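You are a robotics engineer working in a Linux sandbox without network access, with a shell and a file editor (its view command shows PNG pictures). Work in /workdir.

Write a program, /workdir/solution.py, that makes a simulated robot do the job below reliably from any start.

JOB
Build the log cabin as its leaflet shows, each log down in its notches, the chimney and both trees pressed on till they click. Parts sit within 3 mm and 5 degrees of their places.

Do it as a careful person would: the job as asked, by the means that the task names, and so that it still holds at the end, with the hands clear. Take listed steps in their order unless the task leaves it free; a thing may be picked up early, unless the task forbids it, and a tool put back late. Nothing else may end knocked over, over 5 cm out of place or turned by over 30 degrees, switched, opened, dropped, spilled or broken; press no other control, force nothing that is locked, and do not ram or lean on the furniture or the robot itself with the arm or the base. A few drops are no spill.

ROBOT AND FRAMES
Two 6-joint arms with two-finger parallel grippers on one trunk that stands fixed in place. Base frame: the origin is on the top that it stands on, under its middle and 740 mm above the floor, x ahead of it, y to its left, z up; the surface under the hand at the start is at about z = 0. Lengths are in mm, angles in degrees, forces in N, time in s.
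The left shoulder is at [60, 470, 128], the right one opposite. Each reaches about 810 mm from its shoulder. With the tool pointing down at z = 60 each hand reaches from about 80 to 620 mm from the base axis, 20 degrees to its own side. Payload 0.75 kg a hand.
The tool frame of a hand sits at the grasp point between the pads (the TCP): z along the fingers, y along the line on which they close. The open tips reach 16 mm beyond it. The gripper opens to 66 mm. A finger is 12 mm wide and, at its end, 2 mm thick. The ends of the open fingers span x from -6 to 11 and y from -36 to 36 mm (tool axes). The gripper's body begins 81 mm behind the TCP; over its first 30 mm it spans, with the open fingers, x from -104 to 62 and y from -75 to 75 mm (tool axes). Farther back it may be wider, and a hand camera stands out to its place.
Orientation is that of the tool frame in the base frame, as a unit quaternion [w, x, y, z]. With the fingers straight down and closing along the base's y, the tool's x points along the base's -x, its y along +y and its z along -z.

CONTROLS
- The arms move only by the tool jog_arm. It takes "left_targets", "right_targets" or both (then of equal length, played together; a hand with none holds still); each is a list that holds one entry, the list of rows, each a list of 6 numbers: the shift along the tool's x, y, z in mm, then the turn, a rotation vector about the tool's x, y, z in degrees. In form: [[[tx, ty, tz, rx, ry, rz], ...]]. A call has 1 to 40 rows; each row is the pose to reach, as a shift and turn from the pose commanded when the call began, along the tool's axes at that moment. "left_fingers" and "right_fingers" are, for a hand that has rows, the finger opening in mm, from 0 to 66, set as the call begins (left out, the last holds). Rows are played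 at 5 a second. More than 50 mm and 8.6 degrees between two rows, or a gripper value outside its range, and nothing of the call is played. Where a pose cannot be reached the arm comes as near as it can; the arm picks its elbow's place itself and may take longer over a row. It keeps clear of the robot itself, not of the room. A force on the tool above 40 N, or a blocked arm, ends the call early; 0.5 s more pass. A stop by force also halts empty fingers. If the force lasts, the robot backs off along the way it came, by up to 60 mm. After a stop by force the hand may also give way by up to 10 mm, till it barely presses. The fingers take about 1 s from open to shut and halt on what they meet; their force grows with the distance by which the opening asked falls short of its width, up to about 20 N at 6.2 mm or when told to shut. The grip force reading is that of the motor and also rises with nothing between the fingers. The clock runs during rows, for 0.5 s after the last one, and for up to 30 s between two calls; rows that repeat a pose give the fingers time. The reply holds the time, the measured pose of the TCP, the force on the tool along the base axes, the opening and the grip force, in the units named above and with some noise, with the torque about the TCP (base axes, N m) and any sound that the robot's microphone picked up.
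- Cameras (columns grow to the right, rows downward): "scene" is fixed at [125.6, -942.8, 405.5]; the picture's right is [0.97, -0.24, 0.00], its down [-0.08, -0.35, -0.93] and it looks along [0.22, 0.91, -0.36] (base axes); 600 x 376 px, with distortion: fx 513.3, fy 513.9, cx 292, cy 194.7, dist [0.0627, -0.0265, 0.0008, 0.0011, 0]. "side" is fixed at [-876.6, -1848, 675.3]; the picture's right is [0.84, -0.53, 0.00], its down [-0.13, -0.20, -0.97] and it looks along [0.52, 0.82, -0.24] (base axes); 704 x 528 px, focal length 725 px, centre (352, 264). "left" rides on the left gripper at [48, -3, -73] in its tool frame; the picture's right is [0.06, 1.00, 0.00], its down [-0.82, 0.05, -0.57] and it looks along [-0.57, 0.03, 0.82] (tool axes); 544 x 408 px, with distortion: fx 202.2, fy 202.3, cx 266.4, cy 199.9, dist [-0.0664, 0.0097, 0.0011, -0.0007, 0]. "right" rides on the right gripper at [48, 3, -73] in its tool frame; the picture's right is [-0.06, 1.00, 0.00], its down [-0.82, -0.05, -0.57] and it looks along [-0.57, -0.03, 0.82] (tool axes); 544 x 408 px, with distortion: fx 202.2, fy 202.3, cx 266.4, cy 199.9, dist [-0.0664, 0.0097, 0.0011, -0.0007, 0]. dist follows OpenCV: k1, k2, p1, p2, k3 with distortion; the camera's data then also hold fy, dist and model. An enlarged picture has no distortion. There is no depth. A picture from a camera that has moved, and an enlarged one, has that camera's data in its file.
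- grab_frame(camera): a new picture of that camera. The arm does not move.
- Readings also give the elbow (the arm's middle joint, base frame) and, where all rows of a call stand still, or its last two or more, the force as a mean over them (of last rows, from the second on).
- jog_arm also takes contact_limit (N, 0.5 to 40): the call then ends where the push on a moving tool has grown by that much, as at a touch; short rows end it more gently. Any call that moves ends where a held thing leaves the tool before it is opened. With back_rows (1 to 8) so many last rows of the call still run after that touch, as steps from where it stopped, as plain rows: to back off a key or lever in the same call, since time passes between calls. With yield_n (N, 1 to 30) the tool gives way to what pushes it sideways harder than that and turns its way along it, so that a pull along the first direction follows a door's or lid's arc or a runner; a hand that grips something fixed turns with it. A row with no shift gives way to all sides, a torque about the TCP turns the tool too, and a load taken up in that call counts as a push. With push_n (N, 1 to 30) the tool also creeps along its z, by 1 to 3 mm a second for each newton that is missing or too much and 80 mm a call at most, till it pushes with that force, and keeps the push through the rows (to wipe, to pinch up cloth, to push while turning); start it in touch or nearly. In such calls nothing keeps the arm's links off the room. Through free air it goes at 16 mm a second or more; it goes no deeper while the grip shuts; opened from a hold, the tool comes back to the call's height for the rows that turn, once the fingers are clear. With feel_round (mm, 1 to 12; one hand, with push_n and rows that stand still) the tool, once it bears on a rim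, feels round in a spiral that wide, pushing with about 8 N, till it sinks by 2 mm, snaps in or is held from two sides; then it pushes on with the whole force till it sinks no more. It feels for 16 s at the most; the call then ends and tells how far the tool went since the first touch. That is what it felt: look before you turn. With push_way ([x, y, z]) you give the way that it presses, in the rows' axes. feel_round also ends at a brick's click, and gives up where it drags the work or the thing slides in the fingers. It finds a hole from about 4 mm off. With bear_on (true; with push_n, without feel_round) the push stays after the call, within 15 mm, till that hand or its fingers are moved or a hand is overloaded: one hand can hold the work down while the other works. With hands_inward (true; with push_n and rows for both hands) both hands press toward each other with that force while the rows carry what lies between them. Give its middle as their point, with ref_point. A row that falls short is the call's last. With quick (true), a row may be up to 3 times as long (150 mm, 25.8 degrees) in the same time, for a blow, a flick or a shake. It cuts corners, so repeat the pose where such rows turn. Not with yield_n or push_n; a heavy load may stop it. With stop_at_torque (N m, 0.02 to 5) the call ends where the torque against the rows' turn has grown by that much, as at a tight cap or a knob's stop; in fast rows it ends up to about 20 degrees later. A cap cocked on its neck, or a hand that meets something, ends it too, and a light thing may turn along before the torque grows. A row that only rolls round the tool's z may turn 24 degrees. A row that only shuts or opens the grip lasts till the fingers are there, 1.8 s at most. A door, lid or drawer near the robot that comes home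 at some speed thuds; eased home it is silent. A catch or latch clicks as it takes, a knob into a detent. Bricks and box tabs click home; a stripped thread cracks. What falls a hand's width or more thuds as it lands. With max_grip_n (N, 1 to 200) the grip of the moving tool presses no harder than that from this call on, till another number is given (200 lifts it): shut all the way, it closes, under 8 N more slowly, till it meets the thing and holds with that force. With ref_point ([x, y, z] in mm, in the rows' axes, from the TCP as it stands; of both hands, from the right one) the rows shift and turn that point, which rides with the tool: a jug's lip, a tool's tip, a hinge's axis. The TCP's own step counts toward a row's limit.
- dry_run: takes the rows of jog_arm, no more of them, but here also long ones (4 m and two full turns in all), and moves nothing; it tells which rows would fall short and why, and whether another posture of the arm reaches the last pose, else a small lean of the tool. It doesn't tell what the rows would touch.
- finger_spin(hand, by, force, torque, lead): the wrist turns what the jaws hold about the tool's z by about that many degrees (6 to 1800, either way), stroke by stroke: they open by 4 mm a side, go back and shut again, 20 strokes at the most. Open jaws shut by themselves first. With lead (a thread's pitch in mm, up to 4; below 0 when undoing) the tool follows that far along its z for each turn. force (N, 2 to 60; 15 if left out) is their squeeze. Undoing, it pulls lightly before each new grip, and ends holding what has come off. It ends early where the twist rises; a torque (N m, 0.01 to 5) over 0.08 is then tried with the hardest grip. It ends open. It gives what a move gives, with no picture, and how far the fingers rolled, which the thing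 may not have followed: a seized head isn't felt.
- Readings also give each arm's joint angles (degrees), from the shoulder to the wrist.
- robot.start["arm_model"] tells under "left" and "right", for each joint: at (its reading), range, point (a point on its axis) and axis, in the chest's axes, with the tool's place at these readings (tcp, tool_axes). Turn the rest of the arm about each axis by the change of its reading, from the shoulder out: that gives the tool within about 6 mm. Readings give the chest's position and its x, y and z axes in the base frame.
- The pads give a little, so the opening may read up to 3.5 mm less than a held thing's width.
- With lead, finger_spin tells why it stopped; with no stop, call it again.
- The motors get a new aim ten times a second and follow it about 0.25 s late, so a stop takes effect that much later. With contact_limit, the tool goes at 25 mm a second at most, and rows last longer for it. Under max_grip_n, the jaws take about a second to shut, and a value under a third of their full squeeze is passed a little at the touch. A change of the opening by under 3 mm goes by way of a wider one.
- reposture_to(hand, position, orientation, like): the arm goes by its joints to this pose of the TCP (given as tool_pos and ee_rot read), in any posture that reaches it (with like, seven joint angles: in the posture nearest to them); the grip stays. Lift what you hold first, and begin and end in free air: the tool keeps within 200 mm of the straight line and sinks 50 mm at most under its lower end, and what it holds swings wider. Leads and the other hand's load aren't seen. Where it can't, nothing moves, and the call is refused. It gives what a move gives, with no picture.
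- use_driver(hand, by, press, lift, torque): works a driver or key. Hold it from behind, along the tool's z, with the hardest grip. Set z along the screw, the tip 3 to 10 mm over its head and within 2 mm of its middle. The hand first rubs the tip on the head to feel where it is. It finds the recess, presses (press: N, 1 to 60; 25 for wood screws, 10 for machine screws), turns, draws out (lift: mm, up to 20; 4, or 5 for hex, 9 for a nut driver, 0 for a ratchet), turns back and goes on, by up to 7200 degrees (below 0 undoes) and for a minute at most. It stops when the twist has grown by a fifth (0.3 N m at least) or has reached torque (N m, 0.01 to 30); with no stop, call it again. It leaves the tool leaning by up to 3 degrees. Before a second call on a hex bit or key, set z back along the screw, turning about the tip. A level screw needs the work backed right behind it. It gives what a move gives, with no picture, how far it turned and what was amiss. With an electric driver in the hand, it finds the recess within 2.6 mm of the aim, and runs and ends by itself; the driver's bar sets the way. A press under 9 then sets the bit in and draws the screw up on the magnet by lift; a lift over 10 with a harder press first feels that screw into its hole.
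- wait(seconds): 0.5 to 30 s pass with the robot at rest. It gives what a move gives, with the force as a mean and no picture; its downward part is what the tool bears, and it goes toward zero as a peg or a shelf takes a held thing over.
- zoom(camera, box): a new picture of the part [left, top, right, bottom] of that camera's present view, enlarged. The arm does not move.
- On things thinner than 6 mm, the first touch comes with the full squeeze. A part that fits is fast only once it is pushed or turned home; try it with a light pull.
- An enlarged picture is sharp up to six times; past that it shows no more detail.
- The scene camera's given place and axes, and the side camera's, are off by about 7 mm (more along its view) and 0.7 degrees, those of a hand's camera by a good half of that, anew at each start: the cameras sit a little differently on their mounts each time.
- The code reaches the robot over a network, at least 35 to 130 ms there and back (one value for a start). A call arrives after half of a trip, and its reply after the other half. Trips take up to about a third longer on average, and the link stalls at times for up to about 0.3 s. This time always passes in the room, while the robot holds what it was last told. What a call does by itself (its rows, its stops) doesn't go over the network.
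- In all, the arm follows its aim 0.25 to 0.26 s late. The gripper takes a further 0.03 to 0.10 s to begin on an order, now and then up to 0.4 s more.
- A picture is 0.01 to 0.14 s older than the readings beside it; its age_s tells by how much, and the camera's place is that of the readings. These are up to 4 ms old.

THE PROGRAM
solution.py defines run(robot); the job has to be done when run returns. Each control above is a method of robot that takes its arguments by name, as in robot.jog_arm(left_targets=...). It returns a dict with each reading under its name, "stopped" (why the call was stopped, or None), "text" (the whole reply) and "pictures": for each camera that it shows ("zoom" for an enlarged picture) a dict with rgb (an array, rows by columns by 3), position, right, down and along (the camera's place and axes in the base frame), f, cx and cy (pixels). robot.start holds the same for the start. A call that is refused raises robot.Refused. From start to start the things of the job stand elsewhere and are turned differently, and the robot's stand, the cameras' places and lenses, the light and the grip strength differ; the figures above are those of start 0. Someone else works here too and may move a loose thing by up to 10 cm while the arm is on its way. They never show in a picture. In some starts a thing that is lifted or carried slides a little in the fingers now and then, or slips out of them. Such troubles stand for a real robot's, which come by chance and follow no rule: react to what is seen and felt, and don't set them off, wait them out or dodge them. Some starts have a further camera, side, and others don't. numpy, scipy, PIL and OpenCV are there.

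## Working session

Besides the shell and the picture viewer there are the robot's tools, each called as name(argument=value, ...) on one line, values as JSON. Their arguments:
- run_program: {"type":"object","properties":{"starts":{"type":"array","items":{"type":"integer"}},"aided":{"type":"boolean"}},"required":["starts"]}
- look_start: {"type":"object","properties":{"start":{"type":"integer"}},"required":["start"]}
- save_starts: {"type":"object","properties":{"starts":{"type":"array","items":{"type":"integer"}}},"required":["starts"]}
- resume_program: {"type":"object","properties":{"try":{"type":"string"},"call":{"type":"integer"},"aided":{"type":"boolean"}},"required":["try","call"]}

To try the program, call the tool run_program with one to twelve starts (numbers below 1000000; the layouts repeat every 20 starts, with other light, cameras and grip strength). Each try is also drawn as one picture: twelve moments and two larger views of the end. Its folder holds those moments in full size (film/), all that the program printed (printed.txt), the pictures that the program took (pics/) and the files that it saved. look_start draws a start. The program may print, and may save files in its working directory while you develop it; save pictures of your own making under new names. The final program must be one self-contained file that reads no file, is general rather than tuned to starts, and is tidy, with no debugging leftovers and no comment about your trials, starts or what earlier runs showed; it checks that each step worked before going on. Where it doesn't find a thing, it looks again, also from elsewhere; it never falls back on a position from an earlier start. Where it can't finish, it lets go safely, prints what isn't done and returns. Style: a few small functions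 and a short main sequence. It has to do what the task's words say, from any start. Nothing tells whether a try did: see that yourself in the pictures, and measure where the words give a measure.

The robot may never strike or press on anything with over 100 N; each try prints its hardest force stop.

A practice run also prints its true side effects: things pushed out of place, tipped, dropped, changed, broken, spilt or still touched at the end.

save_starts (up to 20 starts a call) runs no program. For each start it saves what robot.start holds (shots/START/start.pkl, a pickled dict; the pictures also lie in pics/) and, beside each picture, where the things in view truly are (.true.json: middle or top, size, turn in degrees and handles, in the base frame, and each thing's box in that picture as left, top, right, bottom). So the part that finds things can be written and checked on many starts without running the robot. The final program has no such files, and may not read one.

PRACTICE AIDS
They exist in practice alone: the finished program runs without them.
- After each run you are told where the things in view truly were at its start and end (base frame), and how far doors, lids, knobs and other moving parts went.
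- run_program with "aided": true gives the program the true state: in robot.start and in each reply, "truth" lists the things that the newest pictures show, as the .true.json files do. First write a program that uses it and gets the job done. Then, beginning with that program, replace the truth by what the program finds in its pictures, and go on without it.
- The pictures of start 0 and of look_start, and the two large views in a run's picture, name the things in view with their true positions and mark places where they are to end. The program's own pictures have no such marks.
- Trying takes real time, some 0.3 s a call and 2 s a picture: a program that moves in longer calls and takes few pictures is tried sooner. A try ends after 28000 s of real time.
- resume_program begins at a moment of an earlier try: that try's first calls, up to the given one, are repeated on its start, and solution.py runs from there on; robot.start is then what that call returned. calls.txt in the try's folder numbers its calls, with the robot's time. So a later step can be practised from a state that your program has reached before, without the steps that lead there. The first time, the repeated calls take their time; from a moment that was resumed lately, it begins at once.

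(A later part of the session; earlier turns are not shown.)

```bash
cd /workdir && cat src/30_arm.py src/40_bench.py
```

```text
# ---------------------------------------------------------------- the arms

DOWN = turn(y=180)
PAD = 6  # the middle of the pads lies this far beyond the TCP
WRIST, REACH = (0, 0, -200), 586
FINGER_TIP = np.vstack([box((-1.4, 7.9), (0, 1.5), (15.4,)), box((-12.4, 16.6), (2.3, 17), (-22.6,))])
FINGER_ROOT = np.vstack([box((-14, 18), (0.5, 18), (-20,)), box((-24, 29), (0.5, 24), (-34,)),
                         box((-28, 29), (0.5, 24), (-55,)), box((-22, 22), (0.5, 28), (-81,))])
PALM = [box((-26, 30), (-75, 75), (-115, -79)), box((-110, 36), (-30, 30), (-200, -90)),
        box((36, 66), (-20, 20), (-98, -64))]


class Interrupted(Exception):
    """A step did not go as planned and has to be taken up again."""


class Arm:
    """One arm: where its hand truly is, and moves that allow for the sag and friction of its joints."""

    def __init__(self, robot, side):
        self.robot, self.side, self.sign = robot, side, 1 if side == "left" else -1
        model, chest = robot.start["arm_model"][side], np.array(robot.start["chest position"])
        used = norm(model["axis"], axis=1) > 0.5
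        self.zero, self.limits = np.array(model["at"])[used], np.array(model["range"])[used]
        self.points, self.axes = np.array(model["point"])[used] + chest, unit(np.array(model["axis"])[used])
        self.home = frame(model["tcp"] + chest, *model["tool_axes"])
        self.hand = Body()
        picture = robot.start["pictures"][side]
        mount = frame(*(picture[key] for key in ("position", "right", "down", "along")))
        self.camera = Body(None, inv(self.tool(robot.start)) @ mount, self.hand)
        self.colours = palette(picture["rgb"])
        self.tips = [Body(Shape([(FINGER, FINGER_TIP * [1, s, 1])], 1.5), parent=self.hand) for s in (-1, 1)]
        self.roots = [Body(Shape([(FINGER, FINGER_ROOT * [1, s, 1])], 10), parent=self.hand) for s in (-1, 1)]
        self.palm = Body(Shape([(FINGER, corners) for corners in PALM], 15), parent=self.hand)
        self.read_angles = self.zero
        self.bias = np.zeros(6)  # true joint angles less those read
        self.strain = np.zeros(6)  # where each joint's command lies in its dead band, from -1 to 1
        self.stickiness = np.ones(6)
        self.other = self.load = None
        self.last_seen = np.full(6, np.inf)  # the joint readings when a picture last told the hand's pose
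        self.read(robot.start)

    @property
    def angles(self):
        return self.read_angles + self.bias

    @property
    def gripper(self):
        return [body for body in (*self.tips, *self.roots, self.palm, self.load) if body]

    def tool(self, reply):
        T = shift(*reply[self.side + "_tool_pos"])
        T[:3, :3] = Rotation.from_quat(np.roll(reply[self.side + "_ee_rot"], -1)).as_matrix()
        return T

    def chain(self, angles):
        """The tool's pose and the joints' points and axes at these angles."""
        T, points, axes = np.eye(4), [], []
        for point, axis, change in zip(self.points, self.axes, angles - self.zero):
            points.append(apply(T, point))
            axes.append(T[:3, :3] @ axis)
            joint = turn(*axis * change)
            joint[:3, 3] = point - joint[:3, :3] @ point
            T = T @ joint
        return T @ self.home, np.array(points), np.array(axes)

    def solve(self, pose, angles):
        for _ in range(30):
            T, points, axes = self.chain(angles)
            miss = np.r_[pose[:3, 3] - T[:3, 3], motion_of(pose @ inv(T))[3:]]
            if abs(miss).max() < 0.005:
                break
            step = np.linalg.solve(np.c_[np.radians(np.cross(axes, T[:3, 3] - points)), axes].T, miss)
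            angles = angles + step * min(1, 25 / abs(step).max())
        return angles

    def stretch(self, pose):
        return norm(apply(pose, WRIST) - self.points[1])

    def raised(self, pose, height):
        """The pose moved up to at least this height, and drawn in as far as the arm's length asks."""
        pose = shift(z=max(height - pose[2, 3], 0)) @ pose
        x, y, z = apply(pose, WRIST) - self.points[1]
        excess = max(1 - np.sqrt(max(REACH ** 2 - z ** 2, 1e4)) / np.hypot(x, y), 0)
        return shift(-x * excess, -y * excess) @ pose

    def posture(self, pose):
        """Joint angles that reach the pose well within the joints' ranges, or None."""
        if not 170 < self.stretch(pose) < REACH + 1:
            return None
        x, y, _ = apply(pose, WRIST) - self.points[0]
        heading = np.degrees(np.arctan2(y, x))
        roll = (yaw_of(pose @ turn(z=90)) - 90 - heading + 180) % 360 - 180
        angles = self.solve(pose, np.array([-self.sign * heading, 0, 100, 0, 70, self.sign * roll]))
        angles[5] = (angles[5] + 180) % 360 - 180
        inside = (angles > self.limits[:, 0] + 8).all() and (angles < self.limits[:, 1] - 8).all()
        reached = abs(between(self.chain(angles)[0], pose)).max() < 0.1
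        return angles if inside and reached and angles[4] > 15 and angles[2] > 25 else None

    def read(self, reply):
        self.read_angles = self.solve(self.tool(reply), self.read_angles)
        self.hand.local = self.chain(self.angles)[0]
        self.spread(reply[self.side + "_width"])

    def spread(self, width):
        self.width = width
        for finger, s in zip(self.tips + self.roots, (-1, 1, -1, 1)):
            finger.local = shift(y=s * width / 2)

    def view(self, picture):
        return View(picture, self.camera, self.gripper + self.other.gripper, self.colours)

    def picture(self, target=None, span=0):
        """A new view; with a target, enlarged to show span mm round it."""
        if target is None:
            return self.view(self.robot.grab_frame(camera=self.side)["pictures"][self.side])
        wide = self.view(self.robot.start["pictures"][self.side])
        half = wide.size / wide.size[0] * np.clip(wide.K[0, 0] * span / norm(target - wide.eye), 50, 240)
        middle = wide.project([target])[0].clip(half, wide.size - half)
        reply = self.robot.zoom(camera=self.side, box=[int(edge) for edge in (*middle - half, *middle + half)])
        return self.view(reply["pictures"]["zoom"])

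    def learn(self):
        """Keep what a picture told about the hand's true pose."""
        self.bias = self.solve(self.hand.pose, self.angles) - self.read_angles
        self.last_seen = self.read_angles

    def play(self, angles):
        """The middle and half the width of each joint's dead band, as command less reading."""
        _, points, axes = self.chain(angles)
        lever = np.cross(axes[1], points[1] - points[2])[2] / 1000
        return (np.array([0, -0.6 - 3.3 * lever, -0.27, 0, 0, 0]),
                np.array([0.15, max(0.8 + 1.6 * lever, 0.5), 0.39, 0.2, 0.34, 0.17]) * self.stickiness)

    def follow(self, path, fingers=None):
        """Go through a list of true joint angles, one a row."""
        for first in range(0, len(path), 36):
            self.play_rows(np.array(path[first:first + 36]) - self.bias, fingers)

    def play_rows(self, goals, fingers):
        start, strain = self.read_angles, self.strain
        sag, half = self.play(start)
        origin, aims = self.chain(start + sag + strain * half)[0], []
        still = abs(goals - start).max(0) < 0.025
        for before, goal in zip([start, *goals], goals):
            strain = np.where(still, strain.clip(-0.5, 0.5), np.sign(goal - before))
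            aims = aims or [start + sag + 0.8 * strain * half]
            sag, half = self.play(goal)
            aims.append(goal + sag + strain * half)
        reply = self.jog([between(origin, self.chain(aim)[0]) for aim in aims + aims[-1:]], fingers)
        moved = ~still & (abs(self.read_angles - start) > 0.15)
        short = (goals[-1] - self.read_angles) * strain
        self.strain = np.where(moved, strain * (1 + short.clip(-0.08, 0) / half),
                               ((aims[-1] - self.read_angles - sag) / half).clip(-1, 1))
        return reply

    def jog(self, rows, fingers=None, **options):
        if fingers is not None:
            options[self.side + "_fingers"] = float(np.clip(fingers, 0, 66))
        reply = self.robot.jog_arm(**{self.side + "_targets": [np.asarray(rows, float).tolist()]}, **options)
        self.read(reply)
        self.other.read(reply)
        if reply["stopped"]:
            self.strain = np.zeros(6)
            raise Interrupted(reply["stopped"])
        return reply

    def grip(self, width):
        self.jog(np.zeros((1, 6)), width)

    def paced(self, corners, step):
        """Rows along a list of joint angles, at most step mm apart and slower at both ends."""
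        fine = np.vstack([np.linspace(a, b, 2 + int(abs(b - a).max() / 4))[:-1] for a, b in zip(corners, corners[1:])]
                         + [corners[-1]])
        poses = [self.chain(angles)[0] for angles in fine]
        moves = np.array([between(a, b) for a, b in zip(poses, poses[1:])])
        gone = np.r_[0, np.maximum(norm(moves[:, :3], axis=1) / step, norm(moves[:, 3:], axis=1) / 6).cumsum()]
        ramp = np.arange(1, int(gone[-1] + min(gone[-1], 2)) + 2)
        marks = np.minimum(np.minimum(ramp, ramp[::-1]), 3).cumsum()
        return np.column_stack([np.interp(marks / marks[-1] * gone[-1], gone, column) for column in fine.T])

    def line(self, start, end):
        """Joint angles along the straight way from one set of angles to a pose."""
        origin, corners = self.chain(start)[0], [start]
        way = between(origin, end)
        for share in np.linspace(0, 1, 2 + int(norm(way[:3]) / 8))[1:]:
            corners.append(self.solve(origin @ motion(way * share), corners[-1]))
        return corners

    def move(self, pose, fingers=None, step=15):
        self.follow(self.paced(self.line(self.angles, pose), step), fingers)

    def settle(self, pose, within=0.6, tries=3):
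        """Move to the pose and correct what the readings show to be left."""
        for _ in range(tries):
            miss = between(self.hand.pose, pose)
            if norm(miss[:3]) < within and norm(miss[3:]) < within:
                return
            self.move(pose)


# ---------------------------------------------------------------- what is where

LOOSE_SLACK = (2, 2, 1.5, 0.5, 0.5, 1.5)


class Part(Body):
    """A part of the kit. It lies loose, or rides on a hand or on the base."""

    def __init__(self, kind, pose):
        super().__init__(kind.shape, pose)
        self.kind = kind


class Seat(Body):
    """The place that the leaflet gives to a part."""

    def __init__(self, kind, local, parent):
        super().__init__(kind.shape, local, parent)
        self.kind, self.part = kind, None


class Bench:
    """All that the pictures have shown of the hands, the base and the parts."""

    def __init__(self, robot):
        self.arms = left, right = Arm(robot, "left"), Arm(robot, "right")
        left.other, right.other = right, left
        self.base, self.parts = Part(BASE, np.eye(4)), []
        self.seats = [Seat(kind, place, self.base) for kind, place in LEAFLET]

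    @property
    def loose(self):
        return [part for part in self.parts if not part.parent]

    @property
    def standing(self):
        return [self.base] + [part for part in self.parts if all(part is not arm.load for arm in self.arms)]

    def missing(self):
        return Counter(seat.kind for seat in self.seats) - Counter(part.kind for part in self.parts)

    def look(self, arm, target=None, span=0):
        """Take a picture and correct the hand's pose by what stands in it."""
        view, bodies = arm.picture(target, span), self.standing
        strayed = min(abs(arm.read_angles - arm.last_seen).max() / 30, 1)
        before = arm.hand.pose  #DEV
        if strayed > 0.4:
            aim(view, bodies, 3 * strayed)
        free = {arm.hand: np.repeat([1 + 9 * strayed, 0.3 + 2.2 * strayed], 3), **dict.fromkeys(self.loose, LOOSE_SLACK)}
        fit = Fit([view], bodies, free, (14, 7, 3) if strayed > 0.15 else (6, 3))
        arm.learn()
        dev('look', arm.side, strayed, between(before, arm.hand.pose), np.array(fit.support(self.base)), np.array(fit.support(*bodies)))  #DEV
        return view

    def recognise(self, kind, patch, views, rests):
        """The part of this kind that best explains the patch, and how well, from 0 to 1."""
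        pose, trials = lay(kind, patch, rests), [(0, None)]
        if patch.score(kind.shape, pose[None])[0] > -0.3 and patch.share_on(Part(kind, pose)) > 0.5:
            for variant in kind.nearly:
                part = Part(kind, pose @ variant)
                fit = Fit(views, self.standing + [part], {part: (8, 8, 3, 0.5, 0.5, 5)}, (6, 3))
                trials.append((fit.support(part)[0] * min(patch.share_on(part) + 0.05, 1), part))
        return max(trials, key=itemgetter(0))

    def discover(self, views):
        """Take note of the missing parts that show whole in the last of the views."""
        for colour, patch in patches(views[-1], self.standing, {kind.shape.colour for kind in self.missing()}):
            if patch.whole and in_work_area(patch.at_height(20)):
                kinds = {kind for kind, _ in LEAFLET if kind.shape.colour == colour}
                quality, part = max((self.recognise(kind, patch, views, [shift(z=FLOOR) @ kind.upright])
                                     for kind in sorted(kinds, key=lambda kind: kind.name)), key=itemgetter(0))
                if part: dev('found', part.kind.name, quality, motion_of(part.pose))  #DEV
                if quality > 0.7 and part.kind in self.missing():
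                    self.parts.append(part)

    def find_base(self, arm, view):
        trials = []
        for _, patch in islice(patches(view, [], [GRASS]), 1):
            pose = lay(BASE, patch, [BASE.upright])
            for variant in BASE.nearly:
                base, still = Part(BASE, pose @ variant), view.frozen()
                free = {base: (30, 30, 0.01, 0.01, 0.01, 8), still.camera.parent: (6, 6, 6, 3, 3, 3)}
                trials.append((*Fit([still], [base], free, (16, 12, 6, 3)).support(base), base, still.camera.parent))
        share, length, base, hand = max(trials, key=itemgetter(0), default=(0, 0, None, None))
        dev('base', share, length)  #DEV
        if share > 0.85 and length > 400:
            self.base.local, arm.hand.local = base.pose, hand.pose
            arm.learn()
            return True
        return False


def calibrate(arm, views):
    """Find how the camera sits on the hand from where the finger tips show."""
    views = [copy(view) for view in views]
    for view in views:
        view.camera, view.grippers = arm.camera, arm.gripper
    before = arm.camera.local  #DEV
    fit = Fit(views, arm.tips, {arm.camera: (4, 4, 5, 0.3, 0.3, 0.3)}, (24, 12, 6, 3))
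    dev('mount', arm.side, between(before, arm.camera.local), np.array(fit.support(*arm.tips)))  #DEV
```

```bash
cd /workdir && cat src/50_plan.py src/60_task.py; cat dev/rec.py dev/build.py dev/lib.py dev/show.py
```

```text
# ---------------------------------------------------------------- planning moves

FAR = 20  # gaps beyond this many mm don't matter


def gap(a, b):
    """About how far apart two bodies are."""
    A, B = a.pose, b.pose
    p, q = apply(A, a.shape.corners), apply(B, b.shape.corners)
    if max((p.min(0) - q.max(0)).max(), (q.min(0) - p.max(0)).max()) > FAR:
        return FAR
    T = inv(A) @ B
    return min(FAR, a.shape.distance(apply(T, b.shape.cloud)).min(), b.shape.distance(apply(inv(T), a.shape.cloud)).min())


def room(arm, pose, obstacles, width=None):
    """The least gap between the obstacles and the gripper, with its load, at this pose."""
    hand, present = Body(None, pose), arm.width
    arm.spread(width or present)
    bodies = [Body(body.shape, body.local, hand) for body in arm.gripper]
    arm.spread(present)
    palm_height = apply(pose, arm.palm.shape.corners)[:, 2].min() - 2 * FLOOR
    return min(palm_height, *(gap(body, obstacle) for body in bodies for obstacle in obstacles))


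def travel(bench, arm, pose, fingers=None):
    """Go to the pose, passing over what is in the way."""
    start, end = arm.hand.pose, arm.posture(pose)
    if end is None:
        raise Interrupted("a pose is out of reach")
    obstacles, width = bench.standing + arm.other.gripper, max(arm.width, fingers or 0)
    wanted = min(FAR, room(arm, start, obstacles, width), room(arm, pose, obstacles, width)) - 1.5
    for height in np.arange(min(start[2, 3], pose[2, 3]), 400, 20):
        first, last = arm.line(arm.angles, arm.raised(start, height)), arm.line(end, arm.raised(pose, height))[::-1]
        way = arm.paced([first[-1], last[0]], 20)
        if all(room(arm, arm.chain(angles)[0], obstacles, width) > min(FAR - 1, wanted + 5 * min(i, len(way) - 1 - i))
               for i, angles in enumerate(way)):
            dev('travel', arm.side, pose[:3, 3], 'height', height)  #DEV
            return arm.follow(arm.paced(first + last, 30 if arm.load else 40), fingers)
    raise Interrupted("there is no free way")


def watch(bench, arm):
    """Put the free hand where its camera sees the cabin from a front corner."""
    sight = turn(z=-40 * arm.sign) @ turn(y=27)
    pose = sight @ turn(y=-73) @ DOWN
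    pose[:3, 3] = apply(bench.base.pose, (0, 10, 70)) - 350 * sight[:3, 0] - pose[:3, :3] @ arm.camera.local[:3, 3]
    if norm(arm.hand.pose[:3, 3] - pose[:3, 3]) > 40:
        travel(bench, arm, pose, 66)


def holds(kind):
    """Poses of the hand on a part of this kind, in the part's axes, each with a cost."""
    tip = FINGER_TIP[FINGER_TIP[:, 2] > 0]
    for grip, lean, flip in product(kind.grips, range(-50, 51, 10), (0, 180)):
        hand = turn(y=lean) @ DOWN @ turn(z=flip)
        pad, end = apply(hand, (tip[:, 0].mean(), 0, PAD)), apply(hand, tip)
        yield grip @ shift(-pad[0], 0, -end[:, 2].min()) @ hand, (lean / 20) ** 2 + abs(grip[0, 3]) / 10


def effort(arm, pose, obstacles, width):
    """How awkward it is for the arm to work at this pose; infinite if it can't."""
    angles, above = arm.posture(pose), shift(z=30) @ pose
    if angles is None or arm.stretch(above) > REACH:
        return np.inf
    free = min(room(arm, pose, obstacles, width), room(arm, above, obstacles, width))
    return np.inf if free < 0.5 else overreach(arm, above) + (angles[5] / 120) ** 4 + (angles[3] / 60) ** 2 + 20 / free ** 2


def overreach(arm, pose):
    return (max(arm.stretch(pose) - 545, 0) / 20) ** 2


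def across(bench, arm, part):
    """Whether the part lies on the other arm's side of the base."""
    return (bench.base.pose[1, 3] - part.pose[1, 3]) * arm.sign > 80


def plan(bench, part, seat):
    """The arm, the way round to take the part and the hold on it that best serve to bring it to its seat."""
    kind, others = part.kind, [body for body in bench.standing if body is not part]
    ways = [part.pose @ variant for variant in kind.alike if (part.pose @ variant)[2, 2] > 0.5]
    options = [(cost + overreach(arm, shift(z=30) @ seat.pose @ hold), cost + 10 * across(bench, arm, part), arm, hold)
               for arm in bench.arms for hold, cost in holds(kind)]
    best = np.inf, None
    for least, cost, arm, hold in sorted(options, key=itemgetter(0)):
        picks = sorted((way for way in ways if arm.stretch(way @ hold) < REACH), key=lambda way: -(way @ hold)[:3, 0] @ (seat.pose @ hold)[:3, 0])
        if least < best[0] and picks:
            cost += effort(arm, seat.pose @ hold, others, kind.width + 8)
            for way in picks[::1 + len(picks) // 8]:
                if cost < best[0]:
                    total = cost + effort(arm, way @ hold, others, kind.width + 14)
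                    best = min(best, (total, (arm, way, hold)), key=itemgetter(0))
    if best[1] is None:
        raise Interrupted(f"no hand can take the {kind.name} as it lies")
    dev('plan', kind.name, best[0], best[1][0].side, 'hold', best[1][2][:3, 3], 'z', (seat.pose @ best[1][2])[:3, 2], 'x', (seat.pose @ best[1][2])[:3, 0], best[1][0].posture(best[1][1] @ best[1][2]).round(), best[1][0].posture(seat.pose @ best[1][2]).round())  #DEV
    return best[1]


# ---------------------------------------------------------------- the steps

IN_HAND_SLACK = (4, 1, 4, 3, 6, 1.5)


def lookout(arm, x, y, z):
    return arm.raised(shift(x, y, z) @ DOWN, z)


def survey(bench):
    """Find the base and the parts."""
    for arm in bench.arms:
        calibrate(arm, [arm.view(arm.robot.start["pictures"][arm.side])])
    left, right = bench.arms
    travel(bench, right, lookout(right, 290, -300, 300), 66)
    for arm in bench.arms:
        views = []
        for x, y, z in [(300, 130, 270), (410, 340, 270), (280, 340, 300)]:
            travel(bench, arm, lookout(arm, x, 35 + y * arm.sign, z), 66)
            if arm is left and not views:
                view = arm.picture()
                if not bench.find_base(arm, view):
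                    raise Interrupted("the base is not to be seen")
            else:
                view = bench.look(arm)
            views.append(view.frozen())
            bench.discover(views)
        calibrate(arm, views)
    dev('missing', [k.name for k in bench.missing().elements()])  #DEV


def locate(bench, part, views, slack, reaches=(14, 7, 4, 3)):
    """Fit the part to the views; tell whether they bear it out."""
    before = part.pose  #DEV
    fit = Fit(views, [body for body in bench.standing if body is not part] + [part], {part: slack}, reaches)
    share, length = fit.support(part)
    dev('locate', part.kind.name, between(before, part.pose), np.array([share, length]), 'doubt', fit.doubt(part), state=(bench, views, part))  #DEV
    return share > 0.6


def fetch(bench, seat):
    """Pick up a part for the seat."""
    parts = [part for part in bench.loose if part.kind is seat.kind]
    if not parts:
        raise Interrupted(f"no {seat.kind.name} is to be seen")
    part = min(parts, key=lambda part: part.pose[0, 3] + (part.pose[1, 3] < 0) * 1000)
    arm, part.local, hold = plan(bench, part, seat)
    watch(bench, arm.other)
    travel(bench, arm, arm.raised(part.pose @ hold, (part.pose @ hold)[2, 3] + 75), 66)
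    for height in (22, 0):
        if not locate(bench, part, [bench.look(arm)], (6, 6, 3, 1, 1, 4)):
            bench.parts.remove(part)
            raise Interrupted(f"the {seat.kind.name} is not where it was")
        arm.move(shift(z=height) @ part.pose @ hold, part.kind.width + 16)
    arm.settle(part.pose @ hold, 1.2)
    locate(bench, part, [bench.look(arm)], (2, 2, 1, 0.5, 0.5, 2), (8, 4, 3))
    arm.grip(0)
    dev('gripped', arm.width, between(part.pose @ hold, arm.hand.pose))  #DEV
    if not -6 < arm.width - part.kind.width < 3:
        arm.grip(part.kind.width + 16)
        arm.move(shift(z=50) @ arm.hand.pose)
        raise Interrupted(f"the fingers missed the {seat.kind.name}")
    x, _, z, _, pitch, _ = motion_of(inv(arm.hand.pose) @ part.pose @ hold)
    arm.load, part.parent, part.local = part, arm.hand, motion([x, 0, z, 0, pitch, 0]) @ inv(hold)
    arm.move(shift(z=28) @ arm.hand.pose)
    locate(bench, part, [bench.look(arm)], IN_HAND_SLACK)
    return arm


def inspect(bench, arm, part, slack):
    """Measure the part with both hands' cameras."""
    views = [bench.look(arm), bench.look(arm.other, apply(part.pose, part.shape.middle), 60 + part.shape.radius)]
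    return locate(bench, part, views, slack)


def place(bench, arm, seat):
    """Set the held part into its seat and let go."""
    part = arm.load

    def over(height):
        return shift(z=height) @ seat.pose @ inv(part.local)

    travel(bench, arm, over(part.kind.depth + 22))
    inspect(bench, arm, part, IN_HAND_SLACK)
    for height in part.kind.depth + np.array([10, 3, 3, 3]):
        arm.settle(over(height))
        inspect(bench, arm, part, np.multiply(IN_HAND_SLACK, 0.5))
        miss = between(shift(z=height) @ seat.pose, part.pose)
        dev('over', height, miss)  #DEV
        if height < part.kind.depth + 5 and norm(miss[:2]) < 0.8 and abs(miss[5]) < 0.6:
            break
    if part.kind.clicks:
        reply = arm.jog(np.zeros((10, 6)), push_n=12, feel_round=3, push_way=(-arm.hand.pose[2, :3]).tolist())
        dev(reply['text'])  #DEV
    else:
        arm.move(over(-1))
    inspect(bench, arm, part, np.multiply(IN_HAND_SLACK, 0.5))
    dev('down', between(seat.pose, part.pose))  #DEV
    part.put(part.pose, bench.base)
    arm.load, seat.part = None, part
    arm.grip(part.kind.width + 10)
    arm.move(arm.raised(arm.hand.pose, arm.hand.pose[2, 3] + 45))
    inspect(bench, arm, part, (2, 2, 2, 2, 2, 2))
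    dev('PLACED', part.kind.name, between(seat.pose, part.pose))  #DEV
    if part.kind is ROOF:
        bench.seats[-3].parent = part


def run(robot):
    bench = Bench(robot)
    survey(bench)
    for seat in bench.seats:
        place(bench, fetch(bench, seat), seat)


# ---- development only
import pickle as _pickle, time as _time
class _Rec:
    def __init__(s, robot):
        s._r = robot; s.start = robot.start; s.Refused = robot.Refused; s.f = open('log.pkl', 'wb'); s.n = 0; s.t = 0
        s.states = open('states.pkl', 'wb'); s.truth = None
        s.put('start', {}, robot.start)
    def put(s, name, kw, r):
        for v in r.get('pictures', {}).values(): v['n'] = s.n
        q = dict(r); q['pictures'] = {k: dict(v, rgb=cv2.imencode('.png', v['rgb'])[1]) for k, v in r.get('pictures', {}).items()}
        _pickle.dump((name, kw, q), s.f); s.f.flush(); s.t = r.get('time_s', s.t); s.truth = r.get('truth') or s.truth
        if r.get('stopped'): dev('STOP', r['stopped'])
        for line in r['text'].split('\n'):
            if 'sound' in line or 'heard' in line: dev('SOUND', line)
    def __getattr__(s, name):
        def call(**kw):
            r = getattr(s._r, name)(**kw); s.n += 1; s.put(name, kw, r); return r
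        return call
np.set_printoptions(precision=2, suppress=True, linewidth=200)
def _fmt(a):
    if isinstance(a, np.ndarray): return '[' + ' '.join(f'{x:.3g}' if abs(x) >= 1 else f'{x:.2f}'.replace('0.', '.') for x in a.ravel().round(2)) + ']'
    return f'{a:.2f}' if isinstance(a, (float, np.floating)) else str(a)
def dev(*a, state=None):
    print(f'{REC.n:4d} {REC.t:5.0f}', *map(_fmt, a), flush=True)
    if state:
        bench, views, part = state
        _pickle.dump(dict(n=REC.n, base=bench.base.pose, part=bench.parts.index(part) if part in bench.parts else -1,
                          parts=[(p.kind.name, p.pose, 'base' if p.rides_on(bench.base) else next((a.side for a in bench.arms if a.load is p), None)) for p in bench.parts],
                          seats=[bench.parts.index(s.part) if s.part else -1 for s in bench.seats],
                          arms=[(a.hand.pose, a.camera.local, a.width, a.colours, a.bias, a.read_angles) for a in bench.arms],
                          views=[(v.n, v.camera.pose) for v in views]), REC.states); REC.states.flush()
_view_init = View.__init__
def _vi(self, picture, *a): _view_init(self, picture, *a); self.n = picture.get('n')
View.__init__ = _vi
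_run = run
def run(robot):
    global REC
    REC = _Rec(robot)
    _run(REC)
import glob,sys,re
src=''.join(open(f).read() for f in sorted(glob.glob('/workdir/src/*.py')))
if sys.argv[1:2]==['final']:
    src=''.join(l for l in src.splitlines(True) if not l.rstrip().endswith('#DEV'))
else:
    src+=''.join(open(f).read() for f in sys.argv[1:])+open('/workdir/dev/rec.py').read()
compile(src,'solution.py','exec'); open('/workdir/solution.py','w').write(src); print(src.count('\n'),'lines')
import glob,sys,time
sys.path.insert(0,'/workdir/dev')
for _f in sorted(glob.glob('/workdir/src/*.py')): exec(compile(open(_f).read(),_f,'exec'))
exec(open('/workdir/dev/vis.py').read())
KIND={'cabin base':(BASE,-15),'long log':(LONG_LOG,0),'short log':(SHORT_LOG,0),'gable':(GABLE,-15.5),'ridge pole':(POLE,0),'cabin door panel':(PANEL,0),'cabin roof':(ROOF,-37.2)}
def true_pose(t): return shift(*t['centre'])@turn(z=t['yaw'])@shift(z=KIND[t['name']][1])
def dec(r):
    r=dict(r); r['pictures']={k:dict(v,rgb=cv2.imdecode(v['rgb'],1)) for k,v in r.get('pictures',{}).items()}; return r
def _fmt(a):
    if isinstance(a, np.ndarray): return '[' + ' '.join(f'{x:.3g}' if abs(x) >= 1 else f'{x:.2f}'.replace('0.', '.') for x in a.ravel().round(2)) + ']'
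    return f'{a:.2f}' if isinstance(a, (float, np.floating)) else str(a)
def dev(*a,state=None): print(*map(_fmt,a))
def true_bench(s):
    d,T=shot(s)
    class Rb: start=d
    b=Bench(Rb); b.base.local=true_pose(T[0]); b.parts=[Part(KIND[t['name']][0],true_pose(t)) for t in T[1:]]
    B=shift(*T[-1]['centre'][:2],9)@turn(z=T[-1]['yaw'])@shift(-60,5)
    b.parts+=[Part(TREE,B@shift(-125,-125)),Part(TREE,B@shift(-50,-125)),Part(CHIMNEY,B@shift(25,-125))]
    return b
# usage: show.py run n [n...]  -> overlays of the logged states with those call numbers
exec(open('/workdir/dev/lib.py').read())
KINDS={k.name:k for k,_ in LEAFLET}
def states(run):
    f=open(f'/workdir/runs/{run}/states.pkl','rb'); out=[]
    while True:
        try: out.append(pickle.load(f))
        except Exception: return out
_c={}
def restore(run,st):
    if run not in _c:
        _c.clear(); L=load(run)
        class Rb: start=dec(L[0][2])
        _c[run]=L,Bench(Rb)
    L,b=_c[run]; b.base.local=st['base']; b.parts=[]
    for a,(pose,cam,w,col,bias,ra) in zip(b.arms,st['arms']): a.hand.local,a.camera.local,a.colours,a.bias,a.read_angles,a.load=pose,cam,col,bias,ra,None; a.spread(w)
    for name,pose,par in st['parts']:
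        p=Part(KINDS[name],pose); b.parts.append(p)
        if par=='base': p.put(pose,b.base)
        elif par: a=b.arms[par=='right']; p.put(pose,a.hand); a.load=p
    for s,i in zip(b.seats,st['seats']): s.part=b.parts[i] if i>=0 else None
    views=[]
    for n,pose in st['views']:
        name,kw,r=L[n]; a=b.arms[kw['camera']=='right']; v=a.view(list(dec(r)['pictures'].values())[0]); v.n=n
        if abs(v.camera.pose-pose).max()>1e-6: v=v.frozen(); v.camera.parent.local=pose@inv(v.camera.local)
        views.append(v)
    return b,views,b.parts[st['part']] if st['part']>=0 else None
if __name__=='__main__' and sys.argv[0].endswith('show.py'):
    run=sys.argv[1]; S=states(run); ims=[]; raw='raw' in sys.argv
    for n in [int(x) for x in sys.argv[2:] if x.isdigit()]:
        st=[s for s in S if s['n']<=n][-1]; b,views,part=restore(run,st)
        for v in views:
            im=overlay(v,[b.base]+b.parts,k=2,Outline=Outline) if not raw else cv2.resize(np.uint8(v.rgb[::-1,::-1,::-1]),None,fx=2,fy=2)
            cv2.putText(im,str(v.n),(5,30),0,1,(0,255,255),2); ims.append(im)
    mont(ims,2 if len(ims)<=4 else 3,'/tmp/m.png',0.7 if len(ims)<=4 else 0.55)
```

```bash
cd /workdir && cat dev/data.py dev/vis.py dev/mont.py; ls runs; ls runs/009_start0; cat runs/009_start0/printed.txt | cut -c1-220 | head -130
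```

```text
import pickle, cv2, json, numpy as np, glob
def load(run):
    out=[]; f=open(f'/workdir/runs/{run}/log.pkl','rb')
    while True:
        try: out.append(pickle.load(f))
        except Exception: break
    return out
def pics(run):
    "list of (call index, camera, picture, last readings, truth, is zoom)"
    out=[]; last=None
    for i,(name,kw,r) in enumerate(load(run)):
        if 'left_tool_pos' in r: last=r
        for k,v in r.get('pictures',{}).items():
            v=dict(v,rgb=cv2.imdecode(v['rgb'],1))
            out.append((i,kw.get('camera',k),v,last,r.get('truth'),k=='zoom'))
    return out
def shot(s):
    d=pickle.load(open(f'/workdir/shots/{s}/start.pkl','rb'))
    return d, json.load(open(f'/workdir/shots/{s}/pics/000_scene.true.json'))['things']
import sys; sys.path.insert(0,'/workdir/dev')
from data import *
from mont import mont
np.set_printoptions(precision=2,suppress=True,linewidth=200)
def overlay(view,bodies,k=2,reach=3,flip=True,allrim=False,Outline=None):
    Outline=Outline or globals()['Outline']
    im=cv2.resize(view.rgb.astype(np.uint8)[:,:,::-1],None,fx=k,fy=k,interpolation=cv2.INTER_CUBIC)
    def dot(p,c): cv2.circle(im,tuple(((p+.5)*k*16-8).astype(int)),12,c,-1,cv2.LINE_AA,4)
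    if allrim:
        eye=view.camera.pose[:3,3]
        px=view.project(np.vstack([Outline.rim(b,0,eye) for b in bodies])[:,:3])
        for p in px[view.contains(px,0)]: dot(p,(255,200,0))
    o=Outline(view,bodies,reach)
    ok=((abs(o.offsets)<1.6)&(o.scores>.25)).any(1)
    for p,g in zip(o.pixels,ok): dot(p,(0,255,0) if g else (0,0,255))
    return im[::-1,::-1].copy() if flip else im
import sys, cv2, numpy as np
def mont(ims, cols, out, scale=1.0):
    h=max(i.shape[0] for i in ims); w=max(i.shape[1] for i in ims)
    ims=[cv2.copyMakeBorder(i,0,h-i.shape[0],0,w-i.shape[1],cv2.BORDER_CONSTANT) for i in ims]
    while len(ims)%cols: ims.append(np.zeros_like(ims[0]))
    m=np.vstack([np.hstack(ims[i:i+cols]) for i in range(0,len(ims),cols)])
    if scale!=1: m=cv2.resize(m,None,fx=scale,fy=scale,interpolation=cv2.INTER_AREA if scale<1 else cv2.INTER_CUBIC)
    cv2.imwrite(out,m)
if __name__=='__main__':
    cols=int(sys.argv[1]); scale=float(sys.argv[2]); fs=sys.argv[3:]; flip=fs[0]=='flip'
    if flip: fs=fs[1:]
    ims=[cv2.imread(f) for f in fs]
    if flip: ims=[i[::-1,::-1].copy() for i in ims]
    for i,f in zip(ims,fs): cv2.putText(i,f.split('/')[-1][:-4],(3,14),0,.5,(0,255,255),1)
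    mont(ims,cols,'/tmp/m.png',scale)
002_start0
003_start0
004_start0
005_start0
005_start20
006_start1
006_start2
006_start3
007_start1
008_start10
008_start11
008_start12
008_start13
008_start4
008_start5
008_start6
008_start7
008_start8
008_start9
009_start0
010_start0
011_start0
calls.txt
film
film.png
log.pkl
pics
printed.txt
solution.py
states.pkl
   0     0 mount left [-.03 -3.75 -9.08 -.03 -.01 .14] [1 247]
   0     0 mount right [-1.47 -1.17 -7.01 -.02 -.03 .14] [1 248]
   0     0 travel right [290 -300 300] height 216.10
   1     3 travel left [300 165 270] height 270.00
   3     5 base 0.99 1237.53
   3     5 found long log 0.79 [223 289 15.8 -.14 .11 92.5]
   3     5 found long log 0.93 [275 291 16.7 -.09 .12 92.7]
   3     5 found short log 0.77 [215 462 17.8 -.17 -.18 -87]
   3     5 found long log 1.00 [328 293 18.9 -.09 -.09 -87]
   3     5 found short log 0.91 [267 466 20.2 -.05 -.04 -87]
   3     5 found long log 1.00 [380 295 18.5 -.06 -.09 -86.9]
   3     5 found short log 0.92 [318 468 20.5 -.03 .03 93.1]
   3     5 found short log 0.87 [369 472 20.2 .00 -.02 -86.9]
   3     5 travel left [410 375 270] height 263.97
   5     9 look left 1 [2.64 -10.9 -.95 -.43 -.02 -.37] [1 630] [.85 2.32e+03]
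   5     9 found long log 0.95 [434 299 17.9 -.05 -.01 -87.3]
   5     9 found gable 0.96 [432 479 17.2 .01 -.01 -86.8]
   5     9 found long log 0.98 [488 303 16 .03 .07 -87.2]
   5     9 found ridge pole 0.06 [338 299 16 -.00 -.00 -86.9]
   5     9 travel left [280 375 300] height 271.81
   7    12 look left 0.74 [-1.2 2.05 6 .50 .19 .26] [.97 1.02e+03] [.97 4.5e+03]
   7    12 mount left [.09 -.01 -.36 -.07 -.03 .14] [.99 736]
   7    12 travel right [300 -95 270] height 270.00
   9    16 look right 1 [2.75 -11 -1.46 .98 2.02 4.52] [1 1.2e+03] [.97 2.57e+03]
   9    16 found roof 0.71 [301 -385 10.9 -.25 -.06 -104]
   9    16 found tree 1.00 [212 -248 8.32 -.03 .04 139]
   9    16 found tree 1.00 [231 -174 8.22 -.02 .04 138]
   9    16 found chimney 1.00 [193 -323 8.75 -.01 -.01 -80.8]
   9    16 found door 0.94 [334 -201 34.4 -.06 -.02 81.9]
   9    16 travel right [410 -305 270] height 270.00
  11    19 look right 1 [-3.07 -15.6 -5.72 -.28 -4.08 3.7] [.65 451] [.46 776]
  11    19 found gable 0.71 [486 -267 22.6 .01 .03 -108]
  11    19 found roof 0.36 [315 -386 8.68 -.01 -.02 -108]
  11    19 found ridge pole 0.92 [433 -431 16.2 -.01 -.01 -109]
  11    19 travel right [280 -305 300] height 274.97
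  13    22 look right 0.58 [6.04 5.6 -7.52 .95 2.9 -3.99] [.99 809] [.85 1.96e+03]
  13    22 mount right [.00 -.04 -.05 -.03 -.02 .12] [.99 741]
  13    22 missing []
  13    22 plan long log 1.12 left hold [2.16 .00 10] z [-.02 -.17 -.98] x [.12 .98 -.17] [42 -11 145 12 39 -54] [51 40 67 8 67 -48]
  13    22 travel right [169 -108 213] height 213.38
  14    27 travel left [222 289 102] height 101.98
  16    31 look left 1 [1.11 8.13 -7.68 1.61 .79 .16] [.92 588] [.91 4.01e+03]
  16    31 locate long log [3.85 -.23 -2.48 .07 -.19 -.00] [.95 690] doubt [.18 2.55 1.58 .92 1 .20]
  18    34 look left 0.57 [.08 -1.88 1.38 -.50 -.19 .44] [.87 293] [.86 2.37e+03]
  18    34 locate long log [-11.3 .00 -.02 .02 .34 .02] [.95 798] doubt [.17 2.57 .69 .76 .99 .15]
  23    40 look left 0.15 [-.77 .03 .87 -.10 -.15 -.01] [.83 318] [.80 1.99e+03]
  23    40 locate long log [.06 -.01 .18 -.01 .09 -.03] [.89 796] doubt [.12 1.62 .43 .38 .50 .13]
  24    41 gripped 20.50 [-2.39 -2.06 1.36 -.12 -.67 -.50]
  26    43 look left 0.24 [.11 -.55 -.65 .00 .26 -.18] [.82 162] [.87 1.54e+03]
  26    43 locate long log [-1.24 .15 1.56 .20 .19 -.15] [.95 638] doubt [2.94 .40 1.02 2.47 .64 .48]
  26    43 travel left [382 21.7 65.6] height 69.24
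  28    47 look left 1 [-6.97 11.1 10.7 6.23 -2.78 -.63] [.55 1.02e+03] [.54 1.19e+03]
  29    47 look right 1 [12.3 11.2 .34 -.25 1.08 -.52] [.90 2.17e+03] [.91 2.64e+03]
  29    47 locate long log [-.65 .21 1.77 -.18 .91 -.04] [.65 1.11e+03] doubt [.44 .30 .27 2.2 .26 .46]
  33    52 look left 0.39 [1.23 2.75 -3.07 2.15 .06 1.22] [.62 984] [.54 1.23e+03]
  34    52 look right 0.00 [.51 -.29 -.20 .02 -.10 -.04] [.92 1.93e+03] [.90 2.41e+03]
  34    52 locate long log [-3.25 -.06 1.54 -.03 -2.6 -.08] [.66 998] doubt [.29 .15 .25 1.29 .26 .23]
  34    52 over 16 [-4.34 3.18 4.94 -1.74 -2.64 -1.89]
  38    56 look left 0.16 [-1.51 .13 -4.61 -.31 .57 .30] [.64 1.07e+03] [.55 1.33e+03]
  39    56 look right 0.00 [-.03 .24 .07 .00 -.04 .05] [.92 1.9e+03] [.88 2.39e+03]
  39    56 locate long log [.50 .01 .15 .06 .66 .08] [.77 975] doubt [.24 .15 .18 1.19 .22 .24]
  39    56 over 9 [.18 -1.18 4.36 .29 1.5 -.01]
  43    60 look left 0.06 [.36 -1.05 .36 .11 .06 .03] [.64 994] [.57 1.25e+03]
  44    60 look right 0.00 [-.18 .14 .06 .06 -.02 -.04] [.91 1.89e+03] [.88 2.37e+03]
  44    60 locate long log [-.01 -.01 .66 -.00 -.11 .13] [.78 961] doubt [.24 .14 .19 1.21 .22 .24]
  44    60 over 9 [1.16 .13 2.22 .24 -.21 -.12]
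  48    64 look left 0.01 [-.30 -.34 -.07 -.01 .03 .11] [.65 982] [.57 1.24e+03]
  49    64 look right 0.01 [.07 .11 .15 -.01 .06 .06] [.91 1.92e+03] [.88 2.4e+03]
  49    64 locate long log [.02 -.05 .22 -.26 -.08 -.07] [.80 943] doubt [.24 .14 .18 1.2 .22 .23]
  49    64 over 9 [-.74 .84 .64 -.06 .09 -.00]
  51    66 look left 0.07 [-.07 -.97 -1.61 -.14 .03 .14] [.66 950] [.57 1.2e+03]
  52    66 look right 0.00 [-.05 .11 -.10 .02 -.01 .02] [.90 1.84e+03] [.86 2.25e+03]
  52    66 locate long log [.53 .06 -.69 -.18 .06 .18] [.80 890] doubt [.26 .16 .20 1.19 .24 .25]
  52    66 down [3.04 -.28 1.99 .46 -.35 .41]
  55    69 look left 0.23 [-.96 -12.8 -9.16 -7.56 .01 -.02] [.93 1.35e+03] [.75 2.31e+03]
  56    69 look right 0.01 [-.09 .02 .17 .09 -.08 -.02] [.86 1.87e+03] [.72 2.9e+03]
  56    69 locate long log [6.63 .23 2.48 7.49 .47 .10] [.71 1.23e+03] doubt [.18 .26 .18 .24 1.06 .21]
  56    69 PLACED long log [9.65 -.02 4.51 7.95 .14 .54]
  56    69 plan long log 4.02 left hold [34.2 .00 8.9] z [.00 .00 -1] x [.13 .99 .00] [44 3 128 .00 48 -44] [62 40 66 -.00 74 -35]
  56    69 travel left [277 260 99.9] height 88.13
  58    72 look left 1 [9.68 -1.39 3.06 -.42 .78 .09] [.94 834] [.89 4.25e+03]
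  58    72 locate long log [2.51 .03 -2.04 -.03 -.17 .01] [.95 728] doubt [.17 1.9 1.52 .93 1 .19]
  60    75 look left 0.36 [-.06 -.58 .92 -.45 -.08 .13] [.88 584] [.86 2.91e+03]
  60    75 locate long log [-.41 -.02 .46 -.01 .01 .01] [.96 833] doubt [.13 1.77 .70 .79 .99 .14]
  65    81 look left 0.11 [.06 .18 -.03 .02 -.07 .10] [.85 590] [.83 2.5e+03]
  65    81 locate long log [.01 -.01 .15 -.00 .10 .00] [.88 832] doubt [.09 1.24 .46 .42 .50 .13]
  66    82 gripped 20.40 [-1.59 -3.62 .17 -.13 -.57 -.22]
  68    84 look left 0.19 [-.04 -.84 -.82 .28 .05 -.10] [.94 313] [.89 1.92e+03]
  68    84 locate long log [-1.84 .03 2.72 .13 .86 .02] [.90 646] doubt [2.34 .37 .89 2.64 1 .16]
  68    84 travel left [304 -.26 64.6] height 72.57
  70    88 look left 1 [-6.95 -.47 -2.19 .20 .01 -.25] [.90 813] [.73 1.56e+03]
  71    88 look right 0.00 [-.42 -.45 -2.99 -.20 .34 .01] [.85 1.69e+03] [.84 2.73e+03]
  71    88 locate long log [-3.21 .49 -.22 -.56 -1.48 -.47] [.69 943] doubt [.65 .25 .23 1.78 .22 .16]
  75    92 look left 0.07 [-.29 -.39 .10 -.22 -.00 .09] [.88 771] [.77 1.38e+03]
  76    92 look right 0.00 [-.52 -.49 -1.32 -.08 .14 .15] [.80 1.66e+03] [.82 2.58e+03]
  76    92 locate long log [-.10 -.28 1.08 .04 .44 .39] [.74 953] doubt [.32 .16 .23 1.22 .21 .14]
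  76    92 over 16 [.04 -.58 -2.62 .22 .49 -.00]
  79    95 look left 0.05 [-.17 -.20 .05 .15 .07 .20] [.87 727] [.77 1.33e+03]
  80    95 look right 0.00 [-.28 -.21 -.26 -.04 .07 .03] [.82 1.66e+03] [.83 2.58e+03]
  80    95 locate long log [-.13 -.79 -.24 -.47 .04 .53] [.61 958] doubt [.28 .17 .23 1.24 .22 .13]
  80    95 over 9 [-.47 -.79 -.25 -.29 .04 .32]
  82    96 look left 0.01 [.02 .00 .04 .04 -.03 -.11] [.89 725] [.77 1.33e+03]
  83    96 look right 0.00 [-.30 -.02 -.17 -.01 .04 .04] [.80 1.65e+03] [.82 2.57e+03]
  83    96 locate long log [.10 1.38 -1.23 .04 -.91 -1.07] [.69 874] doubt [.29 .18 .26 1.26 .26 .15]
  83    96 over 9 [.08 1.04 -1.32 -.04 -.97 -.96]
  87   100 look left 0.04 [-.07 -.08 .04 .05 .06 .13] [.83 725] [.74 1.33e+03]
  88   100 look right 0.00 [-.03 -.00 -.03 -.02 .02 .02] [.82 1.64e+03] [.84 2.55e+03]
  88   100 locate long log [-.02 .14 -.54 -.49 .02 -.11] [.76 811] doubt [.26 .19 .26 1.26 .26 .15]
  88   100 over 9 [.09 .08 -2.38 -.52 .04 -.27]
  90   102 look left 0.05 [.34 -.03 -.13 -.29 -.06 -.08] [.68 717] [.67 1.18e+03]
  91   102 look right 0.00 [.12 -.03 -.01 .08 -.00 -.07] [.79 1.59e+03] [.82 2.46e+03]
  91   102 locate long log [-.17 .39 -.17 .87 -1.71 -.22] [.70 732] doubt [.26 .20 .30 1.34 .33 .16]
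  91   102 down [-.33 .03 .02 1.14 -1.84 -.70]
  94   105 look left 0.23 [-.17 .24 .13 .06 -.05 -.04] [.89 1.05e+03] [.75 2.48e+03]
  95   105 look right 0.00 [-.14 .23 -.10 .03 .01 -.03] [.81 1.68e+03] [.77 3.21e+03]
  95   105 locate long log [.45 .15 -.61 -.15 1.33 .13] [.73 972] doubt [.15 .27 .30 .34 1.52 .19]
  95   105 PLACED long log [.13 .19 -.57 1 -.51 -.56]
  95   105 plan short log 0.54 left hold [3.25 .00 8.9] z [.00 .00 -1] x [-.99 .13 -.00] [3 -24 156 .00 48 -85] [52 30 81 .00 69 45]
  95   105 travel left [214 462 101] height 79.90
  97   110 look left 1 [6.01 -1.32 10.8 2.39 4.45 -1.95] [.18 430] [.57 2.9e+03]
  97   110 locate short log [-.61 .07 .93 .00 -.02 .10] [.61 607] doubt [.22 1.31 1.87 .98 1 .33]
  99   112 look left 0.01 [-.66 .26 .16 -.00 .15 .05] [.24 313] [.61 2.64e+03]
  99   112 locate short log [-6.93 .04 .49 -.01 .22 .01] [.75 629] doubt [.17 .49 1.65 .95 1 .25]
 104   116 look left 0.21 [-4.93 .12 -1.09 .16 -.02 -.26] [.23 325] [.64 2.61e+03]
 104   116 locate short log [-.82 .02 .39 -.00 .08 .00] [.81 719] doubt [.13 .78 .69 .47 .50 .18]
 105   118 gripped 0.00 [-9.91 1.5 -41.5 1.19 2.38 -.65]
Traceback (most recent call last):
```

View /workdir/start0/pics/000_scene.png

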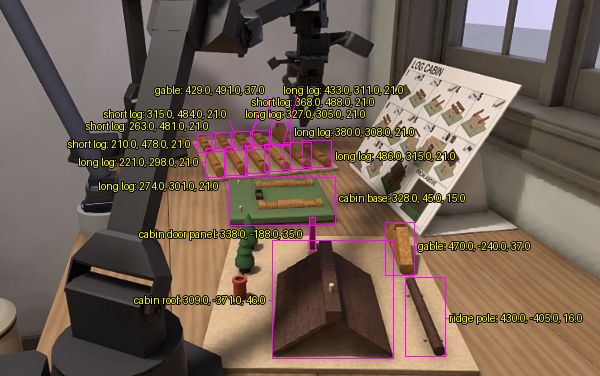

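```bash
cd /workdir && export OMP_NUM_THREADS=1 && python3 dev/show.py 009_start0 29 80 && cat runs/009_start0/calls.txt | head -50 | cut -c1-200
```

```text
1 3.1 s jog_arm
2 4.9 s jog_arm
3 5.0 s grab_frame
4 9.3 s jog_arm
5 9.3 s grab_frame
6 12.4 s jog_arm
7 12.5 s grab_frame
8 15.7 s jog_arm
9 15.8 s grab_frame
10 19.3 s jog_arm
11 19.3 s grab_frame
12 22.2 s jog_arm
13 22.2 s grab_frame
14 26.6 s jog_arm
15 31.1 s jog_arm
16 31.2 s grab_frame
17 34.0 s jog_arm
18 34.1 s grab_frame
19 36.2 s jog_arm
20 37.4 s jog_arm
21 38.6 s jog_arm
22 39.8 s jog_arm
23 39.9 s grab_frame
24 41.2 s jog_arm
25 43.0 s jog_arm
26 43.1 s grab_frame
27 47.3 s jog_arm
28 47.3 s grab_frame
29 47.6 s zoom
30 49.5 s jog_arm
31 50.7 s jog_arm
32 51.9 s jog_arm
33 51.9 s grab_frame
34 52.1 s zoom
35 53.6 s jog_arm
36 54.8 s jog_arm
37 56.0 s jog_arm
38 56.1 s grab_frame
39 56.3 s zoom
40 57.6 s jog_arm
41 58.8 s jog_arm
42 59.9 s jog_arm
43 60.0 s grab_frame
44 60.2 s zoom
45 61.5 s jog_arm
46 62.6 s jog_arm
47 63.8 s jog_arm
48 63.9 s grab_frame
49 64.0 s zoom
50 65.5 s jog_arm
```

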